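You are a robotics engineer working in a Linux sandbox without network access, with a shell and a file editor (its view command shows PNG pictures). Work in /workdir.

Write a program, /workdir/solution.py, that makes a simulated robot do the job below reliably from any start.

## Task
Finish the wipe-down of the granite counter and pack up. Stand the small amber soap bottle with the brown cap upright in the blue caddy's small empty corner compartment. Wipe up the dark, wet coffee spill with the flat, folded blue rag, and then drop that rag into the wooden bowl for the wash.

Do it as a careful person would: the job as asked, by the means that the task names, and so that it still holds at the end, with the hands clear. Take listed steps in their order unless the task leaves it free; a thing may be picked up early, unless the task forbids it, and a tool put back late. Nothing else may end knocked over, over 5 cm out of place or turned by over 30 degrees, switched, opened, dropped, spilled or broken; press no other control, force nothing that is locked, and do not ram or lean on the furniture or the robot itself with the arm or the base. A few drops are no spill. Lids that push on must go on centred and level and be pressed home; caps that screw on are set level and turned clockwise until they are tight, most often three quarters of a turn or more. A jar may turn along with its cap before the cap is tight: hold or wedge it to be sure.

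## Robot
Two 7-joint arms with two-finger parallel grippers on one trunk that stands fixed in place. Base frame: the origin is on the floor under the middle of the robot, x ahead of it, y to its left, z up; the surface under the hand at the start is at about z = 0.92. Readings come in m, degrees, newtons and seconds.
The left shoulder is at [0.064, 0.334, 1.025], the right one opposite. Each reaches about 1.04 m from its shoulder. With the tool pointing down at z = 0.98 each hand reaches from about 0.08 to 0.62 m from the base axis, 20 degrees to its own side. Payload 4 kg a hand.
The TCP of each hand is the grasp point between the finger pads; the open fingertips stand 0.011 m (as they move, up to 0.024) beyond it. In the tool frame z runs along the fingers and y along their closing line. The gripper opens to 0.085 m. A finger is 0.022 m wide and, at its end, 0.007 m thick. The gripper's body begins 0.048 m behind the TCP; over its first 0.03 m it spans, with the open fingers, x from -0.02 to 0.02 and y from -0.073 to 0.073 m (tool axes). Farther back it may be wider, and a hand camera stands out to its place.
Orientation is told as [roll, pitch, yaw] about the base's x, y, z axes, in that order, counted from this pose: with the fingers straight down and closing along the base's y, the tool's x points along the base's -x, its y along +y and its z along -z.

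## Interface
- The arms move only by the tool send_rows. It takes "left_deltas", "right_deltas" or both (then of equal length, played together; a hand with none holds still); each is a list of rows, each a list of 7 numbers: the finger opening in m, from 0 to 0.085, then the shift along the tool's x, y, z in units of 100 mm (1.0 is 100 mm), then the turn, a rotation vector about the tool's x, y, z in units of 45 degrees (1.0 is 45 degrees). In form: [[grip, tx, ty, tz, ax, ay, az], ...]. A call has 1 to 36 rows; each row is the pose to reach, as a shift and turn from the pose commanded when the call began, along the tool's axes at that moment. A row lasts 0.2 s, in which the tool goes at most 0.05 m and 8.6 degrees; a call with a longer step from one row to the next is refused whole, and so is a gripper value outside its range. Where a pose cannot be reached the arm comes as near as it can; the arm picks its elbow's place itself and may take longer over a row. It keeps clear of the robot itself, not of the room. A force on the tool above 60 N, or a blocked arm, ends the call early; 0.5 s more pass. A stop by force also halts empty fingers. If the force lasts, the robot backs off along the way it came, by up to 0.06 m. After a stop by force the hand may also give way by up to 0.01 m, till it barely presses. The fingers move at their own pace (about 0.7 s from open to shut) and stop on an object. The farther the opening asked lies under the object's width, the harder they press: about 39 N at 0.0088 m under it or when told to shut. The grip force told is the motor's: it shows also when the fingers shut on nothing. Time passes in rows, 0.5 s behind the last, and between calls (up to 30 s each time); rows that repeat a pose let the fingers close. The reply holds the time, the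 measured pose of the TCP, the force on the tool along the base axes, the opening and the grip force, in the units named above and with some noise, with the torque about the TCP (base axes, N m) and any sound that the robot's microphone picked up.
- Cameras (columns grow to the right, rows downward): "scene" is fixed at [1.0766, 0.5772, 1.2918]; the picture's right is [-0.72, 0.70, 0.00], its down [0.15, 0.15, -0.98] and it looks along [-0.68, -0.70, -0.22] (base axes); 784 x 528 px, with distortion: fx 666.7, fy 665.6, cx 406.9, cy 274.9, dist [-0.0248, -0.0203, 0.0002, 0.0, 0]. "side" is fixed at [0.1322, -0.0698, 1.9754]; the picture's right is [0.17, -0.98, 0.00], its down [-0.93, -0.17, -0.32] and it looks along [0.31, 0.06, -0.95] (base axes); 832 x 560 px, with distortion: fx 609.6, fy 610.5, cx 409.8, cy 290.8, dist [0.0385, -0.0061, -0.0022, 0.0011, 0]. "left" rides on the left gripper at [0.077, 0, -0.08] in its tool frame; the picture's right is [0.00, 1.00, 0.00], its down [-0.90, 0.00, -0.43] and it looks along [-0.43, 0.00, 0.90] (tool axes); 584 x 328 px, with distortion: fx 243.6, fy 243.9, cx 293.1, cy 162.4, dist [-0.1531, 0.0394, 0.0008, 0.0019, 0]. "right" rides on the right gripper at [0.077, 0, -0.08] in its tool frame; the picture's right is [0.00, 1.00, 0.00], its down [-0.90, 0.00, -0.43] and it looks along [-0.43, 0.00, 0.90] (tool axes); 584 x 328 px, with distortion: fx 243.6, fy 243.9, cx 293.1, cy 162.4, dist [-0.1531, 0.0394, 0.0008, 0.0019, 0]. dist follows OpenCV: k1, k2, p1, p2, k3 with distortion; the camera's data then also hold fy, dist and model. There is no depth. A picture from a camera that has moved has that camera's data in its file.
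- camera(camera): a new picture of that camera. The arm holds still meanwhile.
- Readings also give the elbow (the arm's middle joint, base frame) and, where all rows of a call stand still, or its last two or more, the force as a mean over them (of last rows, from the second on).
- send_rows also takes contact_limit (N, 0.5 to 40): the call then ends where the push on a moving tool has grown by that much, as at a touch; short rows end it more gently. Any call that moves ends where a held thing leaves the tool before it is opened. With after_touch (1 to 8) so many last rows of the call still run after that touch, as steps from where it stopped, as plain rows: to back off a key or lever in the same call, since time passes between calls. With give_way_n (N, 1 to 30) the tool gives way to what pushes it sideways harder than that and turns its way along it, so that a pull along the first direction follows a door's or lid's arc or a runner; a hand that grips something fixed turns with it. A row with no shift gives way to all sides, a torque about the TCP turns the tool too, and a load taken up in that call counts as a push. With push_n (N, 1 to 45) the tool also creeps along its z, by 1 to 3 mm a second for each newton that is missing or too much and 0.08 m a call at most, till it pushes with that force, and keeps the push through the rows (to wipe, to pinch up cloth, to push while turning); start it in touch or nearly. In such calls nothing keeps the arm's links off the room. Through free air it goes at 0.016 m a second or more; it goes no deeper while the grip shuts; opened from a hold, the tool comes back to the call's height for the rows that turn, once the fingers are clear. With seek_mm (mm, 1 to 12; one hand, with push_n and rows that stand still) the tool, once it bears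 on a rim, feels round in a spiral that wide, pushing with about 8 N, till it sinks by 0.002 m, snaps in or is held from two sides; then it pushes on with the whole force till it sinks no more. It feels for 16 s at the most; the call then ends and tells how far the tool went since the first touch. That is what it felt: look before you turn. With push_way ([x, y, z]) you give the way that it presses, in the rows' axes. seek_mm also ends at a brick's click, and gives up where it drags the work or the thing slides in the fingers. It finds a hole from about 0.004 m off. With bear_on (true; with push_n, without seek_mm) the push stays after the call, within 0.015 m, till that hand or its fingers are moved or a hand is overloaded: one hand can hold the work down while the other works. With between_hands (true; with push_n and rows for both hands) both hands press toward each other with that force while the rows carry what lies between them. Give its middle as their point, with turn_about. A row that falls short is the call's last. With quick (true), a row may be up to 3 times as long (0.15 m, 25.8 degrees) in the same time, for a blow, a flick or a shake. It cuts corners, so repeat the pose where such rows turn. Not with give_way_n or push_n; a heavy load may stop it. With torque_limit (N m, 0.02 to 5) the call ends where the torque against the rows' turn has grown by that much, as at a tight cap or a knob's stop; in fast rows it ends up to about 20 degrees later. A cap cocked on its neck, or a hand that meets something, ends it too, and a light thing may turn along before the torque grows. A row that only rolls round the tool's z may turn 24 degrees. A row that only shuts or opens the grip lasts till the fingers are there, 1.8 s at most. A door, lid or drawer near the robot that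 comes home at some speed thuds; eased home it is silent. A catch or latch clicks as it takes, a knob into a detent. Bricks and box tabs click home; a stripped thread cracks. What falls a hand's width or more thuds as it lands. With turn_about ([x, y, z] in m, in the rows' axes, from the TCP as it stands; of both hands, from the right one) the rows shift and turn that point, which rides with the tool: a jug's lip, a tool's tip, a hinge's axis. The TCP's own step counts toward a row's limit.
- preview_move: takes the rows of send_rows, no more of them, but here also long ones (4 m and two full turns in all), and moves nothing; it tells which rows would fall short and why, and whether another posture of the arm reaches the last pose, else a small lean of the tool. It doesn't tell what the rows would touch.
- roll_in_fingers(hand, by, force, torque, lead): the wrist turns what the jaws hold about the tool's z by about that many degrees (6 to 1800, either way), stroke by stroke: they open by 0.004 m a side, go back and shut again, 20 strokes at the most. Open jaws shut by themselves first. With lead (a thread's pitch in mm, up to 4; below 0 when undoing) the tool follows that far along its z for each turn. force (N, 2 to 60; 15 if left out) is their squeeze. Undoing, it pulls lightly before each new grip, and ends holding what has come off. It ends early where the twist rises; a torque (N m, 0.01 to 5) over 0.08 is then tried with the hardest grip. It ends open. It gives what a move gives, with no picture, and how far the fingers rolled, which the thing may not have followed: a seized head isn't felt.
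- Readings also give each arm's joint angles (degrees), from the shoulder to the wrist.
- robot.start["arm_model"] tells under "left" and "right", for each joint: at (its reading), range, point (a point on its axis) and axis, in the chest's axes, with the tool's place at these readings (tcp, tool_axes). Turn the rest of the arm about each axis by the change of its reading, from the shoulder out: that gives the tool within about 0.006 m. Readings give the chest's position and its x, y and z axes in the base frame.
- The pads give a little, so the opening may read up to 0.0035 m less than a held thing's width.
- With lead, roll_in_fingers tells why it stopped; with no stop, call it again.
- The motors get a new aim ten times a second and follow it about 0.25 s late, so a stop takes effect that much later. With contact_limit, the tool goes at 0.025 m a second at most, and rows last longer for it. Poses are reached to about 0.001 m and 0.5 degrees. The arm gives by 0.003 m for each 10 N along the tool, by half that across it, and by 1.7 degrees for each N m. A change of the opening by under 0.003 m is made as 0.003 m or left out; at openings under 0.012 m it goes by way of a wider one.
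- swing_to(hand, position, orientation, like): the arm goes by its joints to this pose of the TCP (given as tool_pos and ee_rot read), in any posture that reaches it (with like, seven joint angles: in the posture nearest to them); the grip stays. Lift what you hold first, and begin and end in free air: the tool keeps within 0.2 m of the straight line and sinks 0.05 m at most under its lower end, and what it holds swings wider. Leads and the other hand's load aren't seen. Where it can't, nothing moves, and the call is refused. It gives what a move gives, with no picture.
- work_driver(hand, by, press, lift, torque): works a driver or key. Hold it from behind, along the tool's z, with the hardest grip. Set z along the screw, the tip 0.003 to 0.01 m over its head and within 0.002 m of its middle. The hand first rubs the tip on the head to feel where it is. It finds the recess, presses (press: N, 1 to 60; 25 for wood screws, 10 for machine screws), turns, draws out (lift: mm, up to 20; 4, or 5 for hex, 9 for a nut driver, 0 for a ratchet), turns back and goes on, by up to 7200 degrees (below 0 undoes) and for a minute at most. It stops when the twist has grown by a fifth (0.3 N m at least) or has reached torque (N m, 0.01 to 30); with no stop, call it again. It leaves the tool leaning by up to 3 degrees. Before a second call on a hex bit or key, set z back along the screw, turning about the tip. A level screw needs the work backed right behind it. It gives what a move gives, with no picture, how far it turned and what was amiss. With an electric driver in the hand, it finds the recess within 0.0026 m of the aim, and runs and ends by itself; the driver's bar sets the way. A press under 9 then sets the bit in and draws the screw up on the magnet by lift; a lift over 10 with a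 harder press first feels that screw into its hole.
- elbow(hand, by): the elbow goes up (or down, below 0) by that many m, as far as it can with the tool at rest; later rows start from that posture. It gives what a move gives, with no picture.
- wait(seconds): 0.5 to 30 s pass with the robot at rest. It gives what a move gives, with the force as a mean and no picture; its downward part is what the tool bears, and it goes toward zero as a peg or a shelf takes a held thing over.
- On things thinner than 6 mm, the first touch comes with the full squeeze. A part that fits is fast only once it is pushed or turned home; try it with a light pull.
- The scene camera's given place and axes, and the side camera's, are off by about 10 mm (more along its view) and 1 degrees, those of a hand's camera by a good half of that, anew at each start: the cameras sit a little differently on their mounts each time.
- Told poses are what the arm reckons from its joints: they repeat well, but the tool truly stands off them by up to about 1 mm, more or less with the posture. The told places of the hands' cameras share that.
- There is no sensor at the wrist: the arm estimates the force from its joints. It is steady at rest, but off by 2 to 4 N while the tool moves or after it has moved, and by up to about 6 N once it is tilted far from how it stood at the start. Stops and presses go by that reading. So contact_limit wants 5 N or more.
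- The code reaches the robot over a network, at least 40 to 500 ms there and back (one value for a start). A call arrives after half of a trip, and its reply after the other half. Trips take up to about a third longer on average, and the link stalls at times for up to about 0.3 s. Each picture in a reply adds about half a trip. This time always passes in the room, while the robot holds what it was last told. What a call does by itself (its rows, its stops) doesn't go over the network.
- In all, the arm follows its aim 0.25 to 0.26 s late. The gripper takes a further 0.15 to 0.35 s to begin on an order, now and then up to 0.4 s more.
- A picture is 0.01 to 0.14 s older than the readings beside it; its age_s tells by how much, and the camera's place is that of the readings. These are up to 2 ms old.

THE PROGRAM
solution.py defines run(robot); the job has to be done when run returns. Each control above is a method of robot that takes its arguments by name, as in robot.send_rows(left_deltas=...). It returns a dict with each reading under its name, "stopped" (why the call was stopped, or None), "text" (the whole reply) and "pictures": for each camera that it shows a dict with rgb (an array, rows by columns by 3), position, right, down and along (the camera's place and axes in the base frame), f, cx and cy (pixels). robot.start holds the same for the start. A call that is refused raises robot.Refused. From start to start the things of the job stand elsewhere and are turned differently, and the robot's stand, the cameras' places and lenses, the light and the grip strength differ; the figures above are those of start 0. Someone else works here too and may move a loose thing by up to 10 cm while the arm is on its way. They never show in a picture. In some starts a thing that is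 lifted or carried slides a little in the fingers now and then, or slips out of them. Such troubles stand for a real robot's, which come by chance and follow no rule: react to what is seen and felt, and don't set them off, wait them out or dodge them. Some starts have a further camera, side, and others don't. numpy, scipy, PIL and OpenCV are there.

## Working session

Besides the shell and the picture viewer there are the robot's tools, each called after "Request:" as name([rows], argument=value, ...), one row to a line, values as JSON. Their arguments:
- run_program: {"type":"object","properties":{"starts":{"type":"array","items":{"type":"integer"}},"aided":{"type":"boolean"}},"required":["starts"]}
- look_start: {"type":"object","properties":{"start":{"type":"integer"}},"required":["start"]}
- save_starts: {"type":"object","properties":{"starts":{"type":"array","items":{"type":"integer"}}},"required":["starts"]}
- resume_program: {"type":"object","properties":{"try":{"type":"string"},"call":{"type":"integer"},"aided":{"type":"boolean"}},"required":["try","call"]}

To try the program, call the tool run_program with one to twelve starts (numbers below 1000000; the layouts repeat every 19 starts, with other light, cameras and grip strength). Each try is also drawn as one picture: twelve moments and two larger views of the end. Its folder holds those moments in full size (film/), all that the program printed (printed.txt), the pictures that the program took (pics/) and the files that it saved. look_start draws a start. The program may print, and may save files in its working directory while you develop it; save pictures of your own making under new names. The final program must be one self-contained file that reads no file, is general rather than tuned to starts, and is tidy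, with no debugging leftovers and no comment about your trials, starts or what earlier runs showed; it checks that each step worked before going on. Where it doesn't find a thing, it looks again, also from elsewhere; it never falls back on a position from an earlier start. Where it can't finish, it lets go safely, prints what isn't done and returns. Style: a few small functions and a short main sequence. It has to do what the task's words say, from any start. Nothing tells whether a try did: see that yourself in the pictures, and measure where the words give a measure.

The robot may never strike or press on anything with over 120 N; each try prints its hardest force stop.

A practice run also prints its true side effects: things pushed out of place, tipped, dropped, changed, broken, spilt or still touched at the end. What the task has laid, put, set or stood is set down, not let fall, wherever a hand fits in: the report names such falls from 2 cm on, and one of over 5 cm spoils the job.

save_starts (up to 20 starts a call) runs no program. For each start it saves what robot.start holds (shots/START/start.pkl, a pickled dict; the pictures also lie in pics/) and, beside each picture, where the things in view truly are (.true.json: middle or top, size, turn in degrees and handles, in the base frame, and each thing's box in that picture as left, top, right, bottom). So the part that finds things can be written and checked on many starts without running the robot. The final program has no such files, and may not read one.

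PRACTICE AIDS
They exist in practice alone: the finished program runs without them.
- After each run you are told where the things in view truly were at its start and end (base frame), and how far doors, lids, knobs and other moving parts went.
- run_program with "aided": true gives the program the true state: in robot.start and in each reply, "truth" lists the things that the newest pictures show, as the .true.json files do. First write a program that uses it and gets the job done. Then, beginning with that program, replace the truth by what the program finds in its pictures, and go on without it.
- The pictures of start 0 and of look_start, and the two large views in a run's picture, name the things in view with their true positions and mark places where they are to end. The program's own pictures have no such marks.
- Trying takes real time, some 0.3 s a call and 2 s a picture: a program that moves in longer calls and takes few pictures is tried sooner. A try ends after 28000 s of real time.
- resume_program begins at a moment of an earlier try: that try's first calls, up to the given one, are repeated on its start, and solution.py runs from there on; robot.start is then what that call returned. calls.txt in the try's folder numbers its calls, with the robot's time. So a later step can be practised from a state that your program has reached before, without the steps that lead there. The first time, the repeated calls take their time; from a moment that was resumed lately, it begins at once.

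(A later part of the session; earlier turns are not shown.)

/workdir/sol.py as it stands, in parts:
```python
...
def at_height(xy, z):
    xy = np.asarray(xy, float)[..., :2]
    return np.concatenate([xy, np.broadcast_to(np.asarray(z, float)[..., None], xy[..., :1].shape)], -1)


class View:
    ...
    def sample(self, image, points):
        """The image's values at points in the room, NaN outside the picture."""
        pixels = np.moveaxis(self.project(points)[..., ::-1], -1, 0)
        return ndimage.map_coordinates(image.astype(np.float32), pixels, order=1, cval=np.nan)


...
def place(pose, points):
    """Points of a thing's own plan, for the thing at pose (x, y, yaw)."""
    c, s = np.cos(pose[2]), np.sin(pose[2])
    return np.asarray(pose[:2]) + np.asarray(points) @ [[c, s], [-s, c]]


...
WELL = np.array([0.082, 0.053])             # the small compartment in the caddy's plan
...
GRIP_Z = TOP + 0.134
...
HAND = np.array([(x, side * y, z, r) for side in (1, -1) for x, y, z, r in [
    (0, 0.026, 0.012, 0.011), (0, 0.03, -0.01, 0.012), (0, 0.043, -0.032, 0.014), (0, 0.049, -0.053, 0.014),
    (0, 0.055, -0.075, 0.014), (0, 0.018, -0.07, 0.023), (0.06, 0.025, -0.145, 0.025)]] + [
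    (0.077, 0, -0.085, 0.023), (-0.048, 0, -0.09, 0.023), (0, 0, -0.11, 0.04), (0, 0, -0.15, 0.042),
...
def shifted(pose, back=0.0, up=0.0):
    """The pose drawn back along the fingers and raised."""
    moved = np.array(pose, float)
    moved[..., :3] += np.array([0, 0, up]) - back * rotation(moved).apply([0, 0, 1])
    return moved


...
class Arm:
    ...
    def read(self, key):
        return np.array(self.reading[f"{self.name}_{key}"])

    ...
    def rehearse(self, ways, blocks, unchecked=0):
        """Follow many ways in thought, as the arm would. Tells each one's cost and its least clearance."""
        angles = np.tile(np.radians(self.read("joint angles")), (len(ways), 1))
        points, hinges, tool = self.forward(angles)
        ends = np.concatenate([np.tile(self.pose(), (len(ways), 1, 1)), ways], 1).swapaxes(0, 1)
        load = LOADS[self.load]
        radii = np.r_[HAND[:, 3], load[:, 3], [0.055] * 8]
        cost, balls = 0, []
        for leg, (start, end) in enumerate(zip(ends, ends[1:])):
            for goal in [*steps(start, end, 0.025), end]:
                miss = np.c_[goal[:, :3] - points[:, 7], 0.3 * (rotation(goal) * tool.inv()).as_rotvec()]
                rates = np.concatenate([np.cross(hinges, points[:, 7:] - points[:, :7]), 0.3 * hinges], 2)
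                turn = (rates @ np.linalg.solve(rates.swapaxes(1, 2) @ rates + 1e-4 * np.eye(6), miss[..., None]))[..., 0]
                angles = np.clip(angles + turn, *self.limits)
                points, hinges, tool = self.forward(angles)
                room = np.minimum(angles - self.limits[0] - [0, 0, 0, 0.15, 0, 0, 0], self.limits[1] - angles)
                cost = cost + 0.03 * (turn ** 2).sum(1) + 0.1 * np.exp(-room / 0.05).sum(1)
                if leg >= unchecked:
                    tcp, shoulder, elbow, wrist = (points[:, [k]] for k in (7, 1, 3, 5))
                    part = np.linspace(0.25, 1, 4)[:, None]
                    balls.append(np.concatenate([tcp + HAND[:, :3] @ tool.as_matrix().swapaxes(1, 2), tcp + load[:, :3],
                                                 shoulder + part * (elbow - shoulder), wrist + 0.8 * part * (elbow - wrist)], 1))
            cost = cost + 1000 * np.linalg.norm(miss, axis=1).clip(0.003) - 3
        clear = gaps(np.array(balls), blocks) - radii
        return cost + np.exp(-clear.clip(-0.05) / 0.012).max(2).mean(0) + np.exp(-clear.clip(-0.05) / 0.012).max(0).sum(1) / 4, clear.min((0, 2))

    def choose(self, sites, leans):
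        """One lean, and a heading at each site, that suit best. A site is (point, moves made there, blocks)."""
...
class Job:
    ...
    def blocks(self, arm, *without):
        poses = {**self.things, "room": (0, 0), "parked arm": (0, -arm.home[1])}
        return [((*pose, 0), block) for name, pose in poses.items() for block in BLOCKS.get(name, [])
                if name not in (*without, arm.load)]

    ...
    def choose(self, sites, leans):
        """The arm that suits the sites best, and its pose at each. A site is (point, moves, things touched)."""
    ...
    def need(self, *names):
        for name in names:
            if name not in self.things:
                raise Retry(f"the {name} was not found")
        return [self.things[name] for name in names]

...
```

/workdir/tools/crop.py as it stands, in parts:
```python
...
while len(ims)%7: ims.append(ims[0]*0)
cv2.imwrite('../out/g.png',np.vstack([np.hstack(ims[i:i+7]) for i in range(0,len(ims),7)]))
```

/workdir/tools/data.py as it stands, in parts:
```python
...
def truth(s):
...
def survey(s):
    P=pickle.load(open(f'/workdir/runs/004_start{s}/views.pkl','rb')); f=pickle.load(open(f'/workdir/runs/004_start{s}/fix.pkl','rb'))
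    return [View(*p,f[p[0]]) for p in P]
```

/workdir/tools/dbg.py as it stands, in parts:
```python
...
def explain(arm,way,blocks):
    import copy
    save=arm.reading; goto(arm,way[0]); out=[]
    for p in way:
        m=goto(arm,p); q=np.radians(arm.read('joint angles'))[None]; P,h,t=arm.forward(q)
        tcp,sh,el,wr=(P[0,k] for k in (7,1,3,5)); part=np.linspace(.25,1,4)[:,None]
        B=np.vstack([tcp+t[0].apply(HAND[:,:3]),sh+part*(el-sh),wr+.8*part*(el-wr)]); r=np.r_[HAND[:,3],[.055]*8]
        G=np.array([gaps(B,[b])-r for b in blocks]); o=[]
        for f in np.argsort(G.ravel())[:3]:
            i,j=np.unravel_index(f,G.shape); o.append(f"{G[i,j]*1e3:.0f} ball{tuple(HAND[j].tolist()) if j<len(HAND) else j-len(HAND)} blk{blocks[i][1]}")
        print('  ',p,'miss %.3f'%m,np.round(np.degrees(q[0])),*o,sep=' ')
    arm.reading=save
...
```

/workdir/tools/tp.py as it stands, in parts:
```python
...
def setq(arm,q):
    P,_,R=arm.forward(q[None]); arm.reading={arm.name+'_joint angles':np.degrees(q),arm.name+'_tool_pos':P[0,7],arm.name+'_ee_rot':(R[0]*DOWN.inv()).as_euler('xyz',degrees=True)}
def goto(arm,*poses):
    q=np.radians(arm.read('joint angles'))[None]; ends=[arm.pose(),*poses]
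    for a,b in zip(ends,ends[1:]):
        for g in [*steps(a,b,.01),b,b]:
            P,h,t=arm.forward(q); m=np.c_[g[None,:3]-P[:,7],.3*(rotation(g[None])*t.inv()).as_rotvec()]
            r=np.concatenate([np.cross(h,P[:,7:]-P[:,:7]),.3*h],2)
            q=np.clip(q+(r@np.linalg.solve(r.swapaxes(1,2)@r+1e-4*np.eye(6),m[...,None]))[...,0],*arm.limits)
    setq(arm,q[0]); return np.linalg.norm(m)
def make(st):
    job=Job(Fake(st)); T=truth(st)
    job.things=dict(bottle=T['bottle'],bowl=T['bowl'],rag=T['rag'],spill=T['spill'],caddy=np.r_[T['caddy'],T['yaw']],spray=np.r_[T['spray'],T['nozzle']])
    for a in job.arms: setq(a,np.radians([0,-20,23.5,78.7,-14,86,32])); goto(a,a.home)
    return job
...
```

View /workdir/out/g.png

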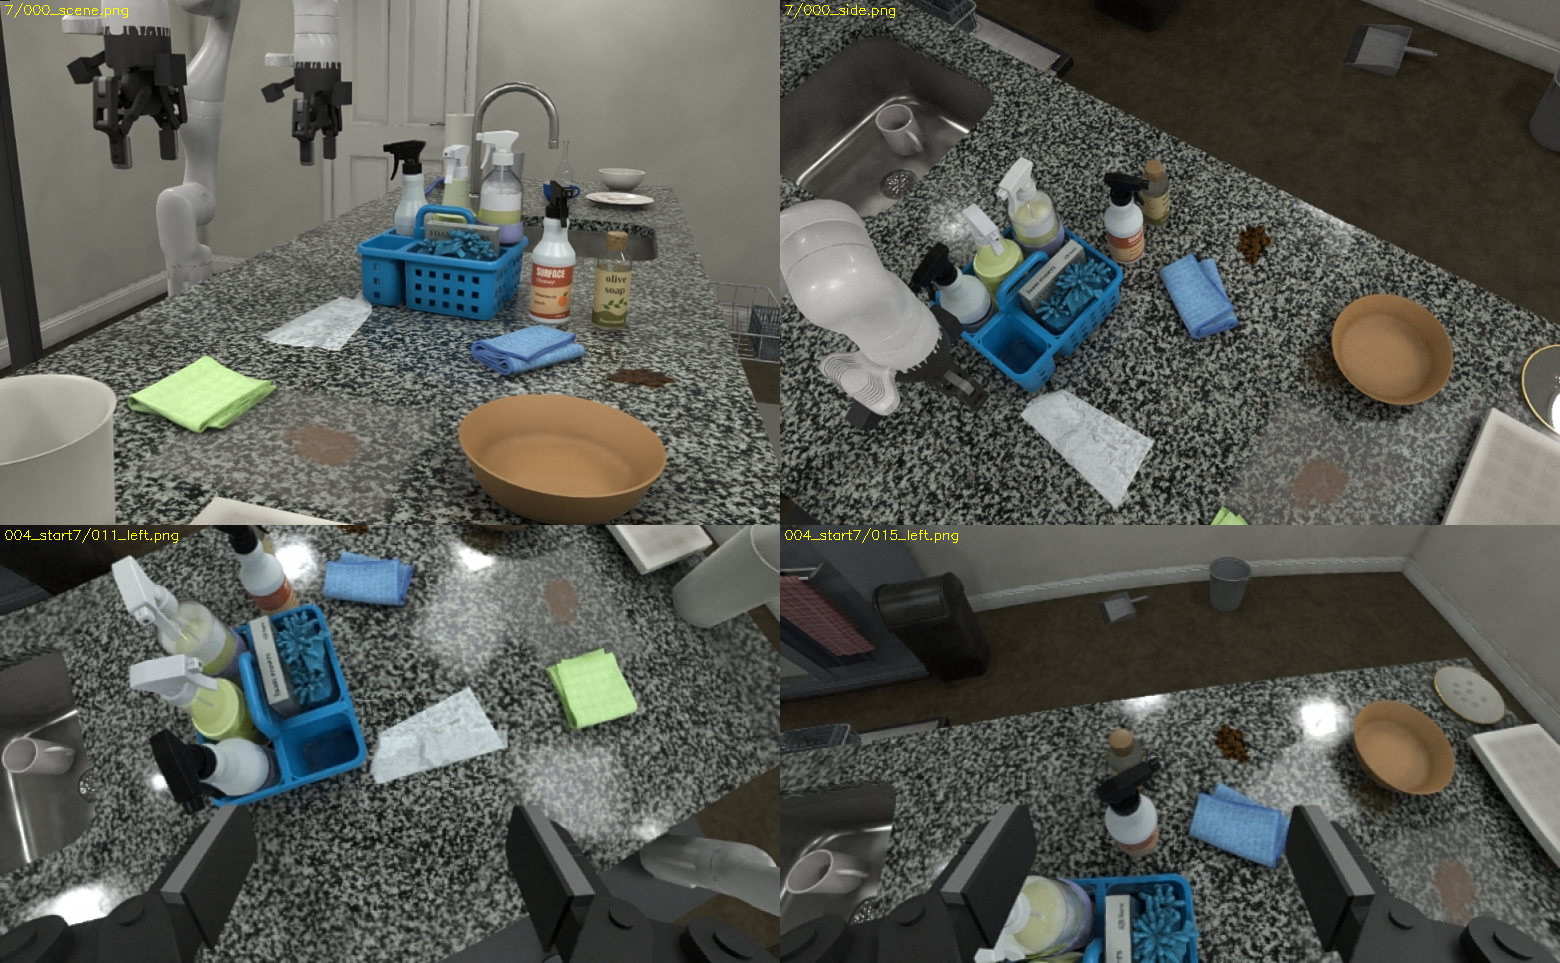

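```bash
cd /workdir; python3 - <<'E'
import re
s=open('sol.py').read()
s=s.replace("""(0, 0.026, 0.012, 0.011), (0, 0.03, -0.01, 0.012), (0, 0.043, -0.032, 0.014), (0, 0.049, -0.053, 0.014),
    (0, 0.055, -0.075, 0.014),""","""(0, 0.024, 0.012, 0.011), (0, 0.028, -0.01, 0.012), (0, 0.041, -0.032, 0.014), (0, 0.046, -0.053, 0.014),
    (0, 0.051, -0.075, 0.014),""")
s=s.replace("[0.055] * 8","[0.05] * 8")
open('sol.py','w').write(s)
E
cd tools; sed -i 's/\[.055\]\*8/[.05]*8/' dbg.py; cat > tq.py <<'E'
from dbg import *
o=.008
for q0 in ([0,-20,23.5,78.7,-14,86,32],[25,-20,45,80,0,86,20],[-30,-20,-5,80,-25,86,45],[50,-30,60,80,15,86,0],[-60,-20,-30,80,-35,90,55]):
  for st in (3,7):
    job=make(st); bottle,caddy=job.need('bottle','caddy')
    sites=[(at_height(bottle, GRIP_Z), [(0.06+o, 0.09), (0.06+o, 0), (o, 0), (o, 0.015)], ["bottle"]),(at_height(place(caddy, WELL), GRIP_Z + 0.005), [(o, 0.13), (o, 0), (0.06, 0)], ["bottle"])]
    out=[]
    for arm in job.arms:
        setq(arm,np.radians(q0)); goto(arm,arm.home); qh=np.round(arm.read('joint angles'))
        S=[(p,m,job.blocks(arm,*w)) for p,m,w in sites]; c,P=arm.choose(S,range(60,91,5))
        r=[arm.rehearse(np.array([[shifted(p,*m) for m in s[1]]]),s[2],1) for p,s in zip(P,S)]
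        out.append(f"{arm.name[0]} {c:.2f} lean {P[0][4]:.0f} az {[int(p[3]) for p in P]} c {[round(float(x[0][0]),1) for x in r]} cl {[int(x[1][0]*1e3) for x in r]}")
    print(qh,st,*out,sep=' | ')
E
python3 tq.py
```

```text
[ -0. -21.  24.  81. -14.  84.  32.] | 3 | l 3.89 lean 90 az [30, 78] c [5.0, 2.2] cl [-9, 8] | r 1.38 lean 90 az [48, 48] c [0.4, 0.6] cl [11, 12]
[ -0. -21.  24.  81. -14.  84.  32.] | 7 | l 5.20 lean 75 az [-60, 78] c [5.6, 3.2] cl [-11, 16] | r 4.14 lean 90 az [54, 48] c [3.2, 0.6] cl [-5, 12]
[ 24. -27.  30.  81.   1.  82.  18.] | 3 | l 4.04 lean 90 az [36, 78] c [2.8, 4.5] cl [-1, 8] | r 1.40 lean 90 az [48, 48] c [0.5, 0.6] cl [11, 12]
[ 24. -27.  30.  81.   1.  82.  18.] | 7 | l 4.91 lean 70 az [-54, 72] c [4.5, 6.0] cl [-7, 16] | r 4.09 lean 90 az [60, 48] c [3.4, 0.6] cl [-2, 12]
[-34. -18.  10.  80. -30.  90.  46.] | 3 | l 3.70 lean 75 az [-54, 78] c [3.7, 1.6] cl [-2, 16] | r 1.58 lean 90 az [48, 36] c [0.7, 0.5] cl [11, 15]
[-34. -18.  10.  80. -30.  90.  46.] | 7 | l 3.60 lean 75 az [-60, 78] c [3.9, 1.6] cl [0, 16] | r 4.41 lean 90 az [54, 36] c [3.8, 0.5] cl [-5, 15]
[ 44. -32.  30.  81.  17.  84.   3.] | 3 | l 4.84 lean 80 az [30, 36] c [4.4, 219.2] cl [-9, 21] | r 1.80 lean 80 az [42, 12] c [706.6, 0.3] cl [40, 27]
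[ 44. -32.  30.  81.  17.  84.   3.] | 7 | l 5.12 lean 65 az [-54, 24] c [5.8, 5.0] cl [-7, 24] | r 8.29 lean 75 az [48, 12] c [7.8, 0.2] cl [-16, 26]
[-67. -17.  -7.  80. -41.  97.  57.] | 3 | l 4.17 lean 75 az [-54, 84] c [3.6, 2.3] cl [-2, 0] | r 3.18 lean 90 az [48, 66] c [3.7, 0.6] cl [11, 15]
[-67. -17.  -7.  80. -41.  97.  57.] | 7 | l 4.21 lean 70 az [-54, 78] c [3.9, 1.6] cl [-7, 14] | r 4.64 lean 90 az [54, 66] c [4.6, 0.6] cl [-5, 15]
```

```bash
cd /workdir/tools; cat > prof.py <<'E'
from data import *
ims=[]
for s,k in ((0,'scene'),(13,'scene'),(10,'scene')):
    T=truth(s); v=[v for v in survey(s)[4:] if v.name==k][0]
    a=np.arange(-.07,.07,.0004); z=np.arange(1.16,.91,-.0004); d=np.array([np.cos(T['nozzle']),np.sin(T['nozzle'])])
    P=at_height(T['spray']+a[None,:,None]*d+0*z[:,None,None],z[:,None]+0*a)
    im=np.stack([v.sample(v.picture['rgb'][...,c],P) for c in (2,1,0)],-1); im=np.nan_to_num(im).astype(np.uint8).copy()
    im=(255*(im/255)**.7).astype(np.uint8)
    for u in np.arange(-.06,.061,.02): x=int((u+.07)/.0004); cv2.line(im,(x,0),(x,len(z)),(0,255,0),1); cv2.putText(im,'%d'%round(u*1e3),(x,12),0,.4,(0,0,255))
    for h in np.arange(.92,1.16,.02): y=int((1.16-h)/.0004); cv2.line(im,(0,y),(len(a),y),(0,255,0),1); cv2.putText(im,'%.2f'%h,(0,y),0,.4,(0,0,255))
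    ims.append(im)
cv2.imwrite('../out/g.png',np.hstack(ims))
E
python3 prof.py; cat > tq2.py <<'E'
from dbg import *
o=.008
job=make(7); bottle,caddy=job.need('bottle','caddy'); arm=job.arms[1]
for az,lean in ((54,90),(57,90),(60,90),(63,90),(60,85),(60,80)):
    p=np.r_[bottle,GRIP_Z,az,lean]; print(az,lean); explain(arm,[shifted(p,*m) for m in [(0.06+o, 0.09), (0.06+o, 0), (o, 0)]],job.blocks(arm,'bottle'))
E
python3 tq2.py | sed 's/blk(0.012, 0, 0.025, 0, 0.011, 0.16, 0.224)/HEAD/g; s/blk(0, 0, 0, 0, 0.02, 0, 0.224)/NECK/g;s/blk(0, 0, 0, 0, 0.032, 0, 0.11)/BODY/g'
```

```text
54 90
   [ 0.862  0.141  1.144 54.    90.   ] miss 0.000 [  22.   59.    6.   50. -118.   41.  119.] -6 ball(0.0, -0.028, -0.01, 0.012) HEAD 3 ball(0.0, -0.024, 0.012, 0.011) HEAD 4 ball(0.0, -0.041, -0.032, 0.014) HEAD
   [ 0.862  0.141  1.054 54.    90.   ] miss 0.000 [  21.   65.    5.   53. -127.   45.  132.] 15 ball(0.0, -0.028, -0.01, 0.012) HEAD 18 ball(0.0, -0.041, -0.032, 0.014) HEAD 18 ball(0.0, -0.024, 0.012, 0.011) HEAD
   [ 0.897  0.19   1.054 54.    90.   ] miss 0.000 [  24.   74.    7.   31. -119.   37.  116.] -3 ball(0.0, -0.046, -0.053, 0.014) NECK 3 ball(0.0, -0.041, -0.032, 0.014) NECK 5 ball(0.0, -0.051, -0.075, 0.014) NECK
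57 90
   [ 0.865  0.139  1.144 57.    90.   ] miss 0.000 [  20.   61.    7.   45. -113.   44.  113.] -2 ball(0.0, -0.028, -0.01, 0.012) HEAD 4 ball(0.0, -0.024, 0.012, 0.011) HEAD 7 ball(0.0, -0.041, -0.032, 0.014) HEAD
   [ 0.865  0.139  1.054 57.    90.   ] miss 0.000 [  20.   67.    5.   49. -121.   47.  126.] 16 ball(0.0, -0.028, -0.01, 0.012) HEAD 19 ball(0.0, -0.024, 0.012, 0.011) HEAD 19 ball(0.0, -0.041, -0.032, 0.014) HEAD
   [ 0.898  0.189  1.054 57.    90.   ] miss 0.000 [  23.   77.    8.   25. -113.   39.  109.] 1 ball(0.0, -0.046, -0.053, 0.014) NECK 4 ball(0.0, -0.041, -0.032, 0.014) NECK 10 ball(0.0, -0.018, -0.07, 0.023) HEAD
60 90
   [ 0.868  0.137  1.144 60.    90.   ] miss 0.000 [  19.   63.    8.   40. -109.   47.  107.] 3 ball(0.0, -0.028, -0.01, 0.012) HEAD 7 ball(0.0, -0.024, 0.012, 0.011) HEAD 10 ball(0.0, -0.041, -0.032, 0.014) HEAD
   [ 0.868  0.137  1.054 60.    90.   ] miss 0.000 [  18.   69.    5.   44. -116.   50.  120.] 18 ball(0.0, -0.028, -0.01, 0.012) HEAD 20 ball(0.0, -0.024, 0.012, 0.011) HEAD 22 ball(0.0, -0.041, -0.032, 0.014) HEAD
   [ 0.898  0.189  1.054 60.    90.   ] miss 0.000 [  21.   81.   11.   16. -108.   42.  100.] 4 ball(0.0, -0.046, -0.053, 0.014) NECK 6 ball(0.0, -0.041, -0.032, 0.014) NECK 11 ball(0.0, -0.046, -0.053, 0.014) BODY
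63 90
   [ 0.871  0.135  1.144 63.    90.   ] miss 0.000 [  18.   67.    9.   32. -106.   51.  101.] 7 ball(0.0, -0.028, -0.01, 0.012) HEAD 9 ball(0.0, -0.024, 0.012, 0.011) HEAD 14 ball(0.0, -0.041, -0.032, 0.014) HEAD
   [ 0.871  0.135  1.054 63.    90.   ] miss 0.000 [  17.   72.    6.   37. -111.   52.  114.] 20 ball(0.0, -0.028, -0.01, 0.012) HEAD 22 ball(0.0, -0.024, 0.012, 0.011) HEAD 24 ball(0.0, -0.041, -0.032, 0.014) HEAD
   [ 0.898  0.189  1.054 63.    90.   ] miss 0.045 [  19.   89.   16.    2. -101.   43.   84.] 5 ball(0.0, -0.041, -0.032, 0.014) BODY 7 ball(0.0, -0.046, -0.053, 0.014) BODY 12 ball(-0.048, 0.0, -0.09, 0.023) blk(0, 0, 0, 0, 0.07, 0, 0.015)
60 85
   [ 0.868  0.137  1.15  60.    85.   ] miss 0.000 [ 18.  62.   4.  36. -95.  44.  96.] 4 ball(0.0, -0.028, -0.01, 0.012) HEAD 7 ball(0.0, -0.024, 0.012, 0.011) HEAD 12 ball(0.0, -0.041, -0.032, 0.014) HEAD
   [ 0.868  0.137  1.06  60.    85.   ] miss 0.000 [  17.   67.   -1.   42. -102.   44.  113.] 12 ball(0.0, -0.028, -0.01, 0.012) HEAD 16 ball(0.0, -0.041, -0.032, 0.014) HEAD 17 ball(0.0, -0.024, 0.012, 0.011) HEAD
   [ 0.898  0.189  1.055 60.    85.   ] miss 0.000 [ 21.  80.   7.  12. -93.  41.  88.] 4 ball(0.0, -0.046, -0.053, 0.014) NECK 6 ball(0.0, -0.051, -0.075, 0.014) HEAD 6 ball(0.0, -0.041, -0.032, 0.014) NECK
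60 80
   [ 0.869  0.138  1.156 60.    80.   ] miss 0.000 [ 17.  62.   1.  29. -79.  44.  82.] 8 ball(0.0, -0.028, -0.01, 0.012) HEAD 9 ball(0.0, -0.024, 0.012, 0.011) HEAD 15 ball(0.0, -0.041, -0.032, 0.014) HEAD
   [ 0.869  0.138  1.066 60.    80.   ] miss 0.000 [ 16.  66.  -6.  39. -87.  40. 101.] 7 ball(0.0, -0.028, -0.01, 0.012) HEAD 10 ball(0.0, -0.041, -0.032, 0.014) HEAD 13 ball(0.0, -0.024, 0.012, 0.011) HEAD
   [ 0.898  0.189  1.055 60.    80.   ] miss 0.002 [ 20.  83.   7.   2. -75.  43.  70.] 5 ball(0.0, -0.046, -0.053, 0.014) NECK 6 ball(0.0, -0.041, -0.032, 0.014) NECK 7 ball(0.0, -0.051, -0.075, 0.014) HEAD/workdir/tools/dbg.py:6: UserWarning: Gimbal lock detected. Setting third angle to zero since it is not possible to uniquely determine all angles.
  m=goto(arm,p); q=np.radians(arm.read('joint angles'))[None]; P,h,t=arm.forward(q)
```

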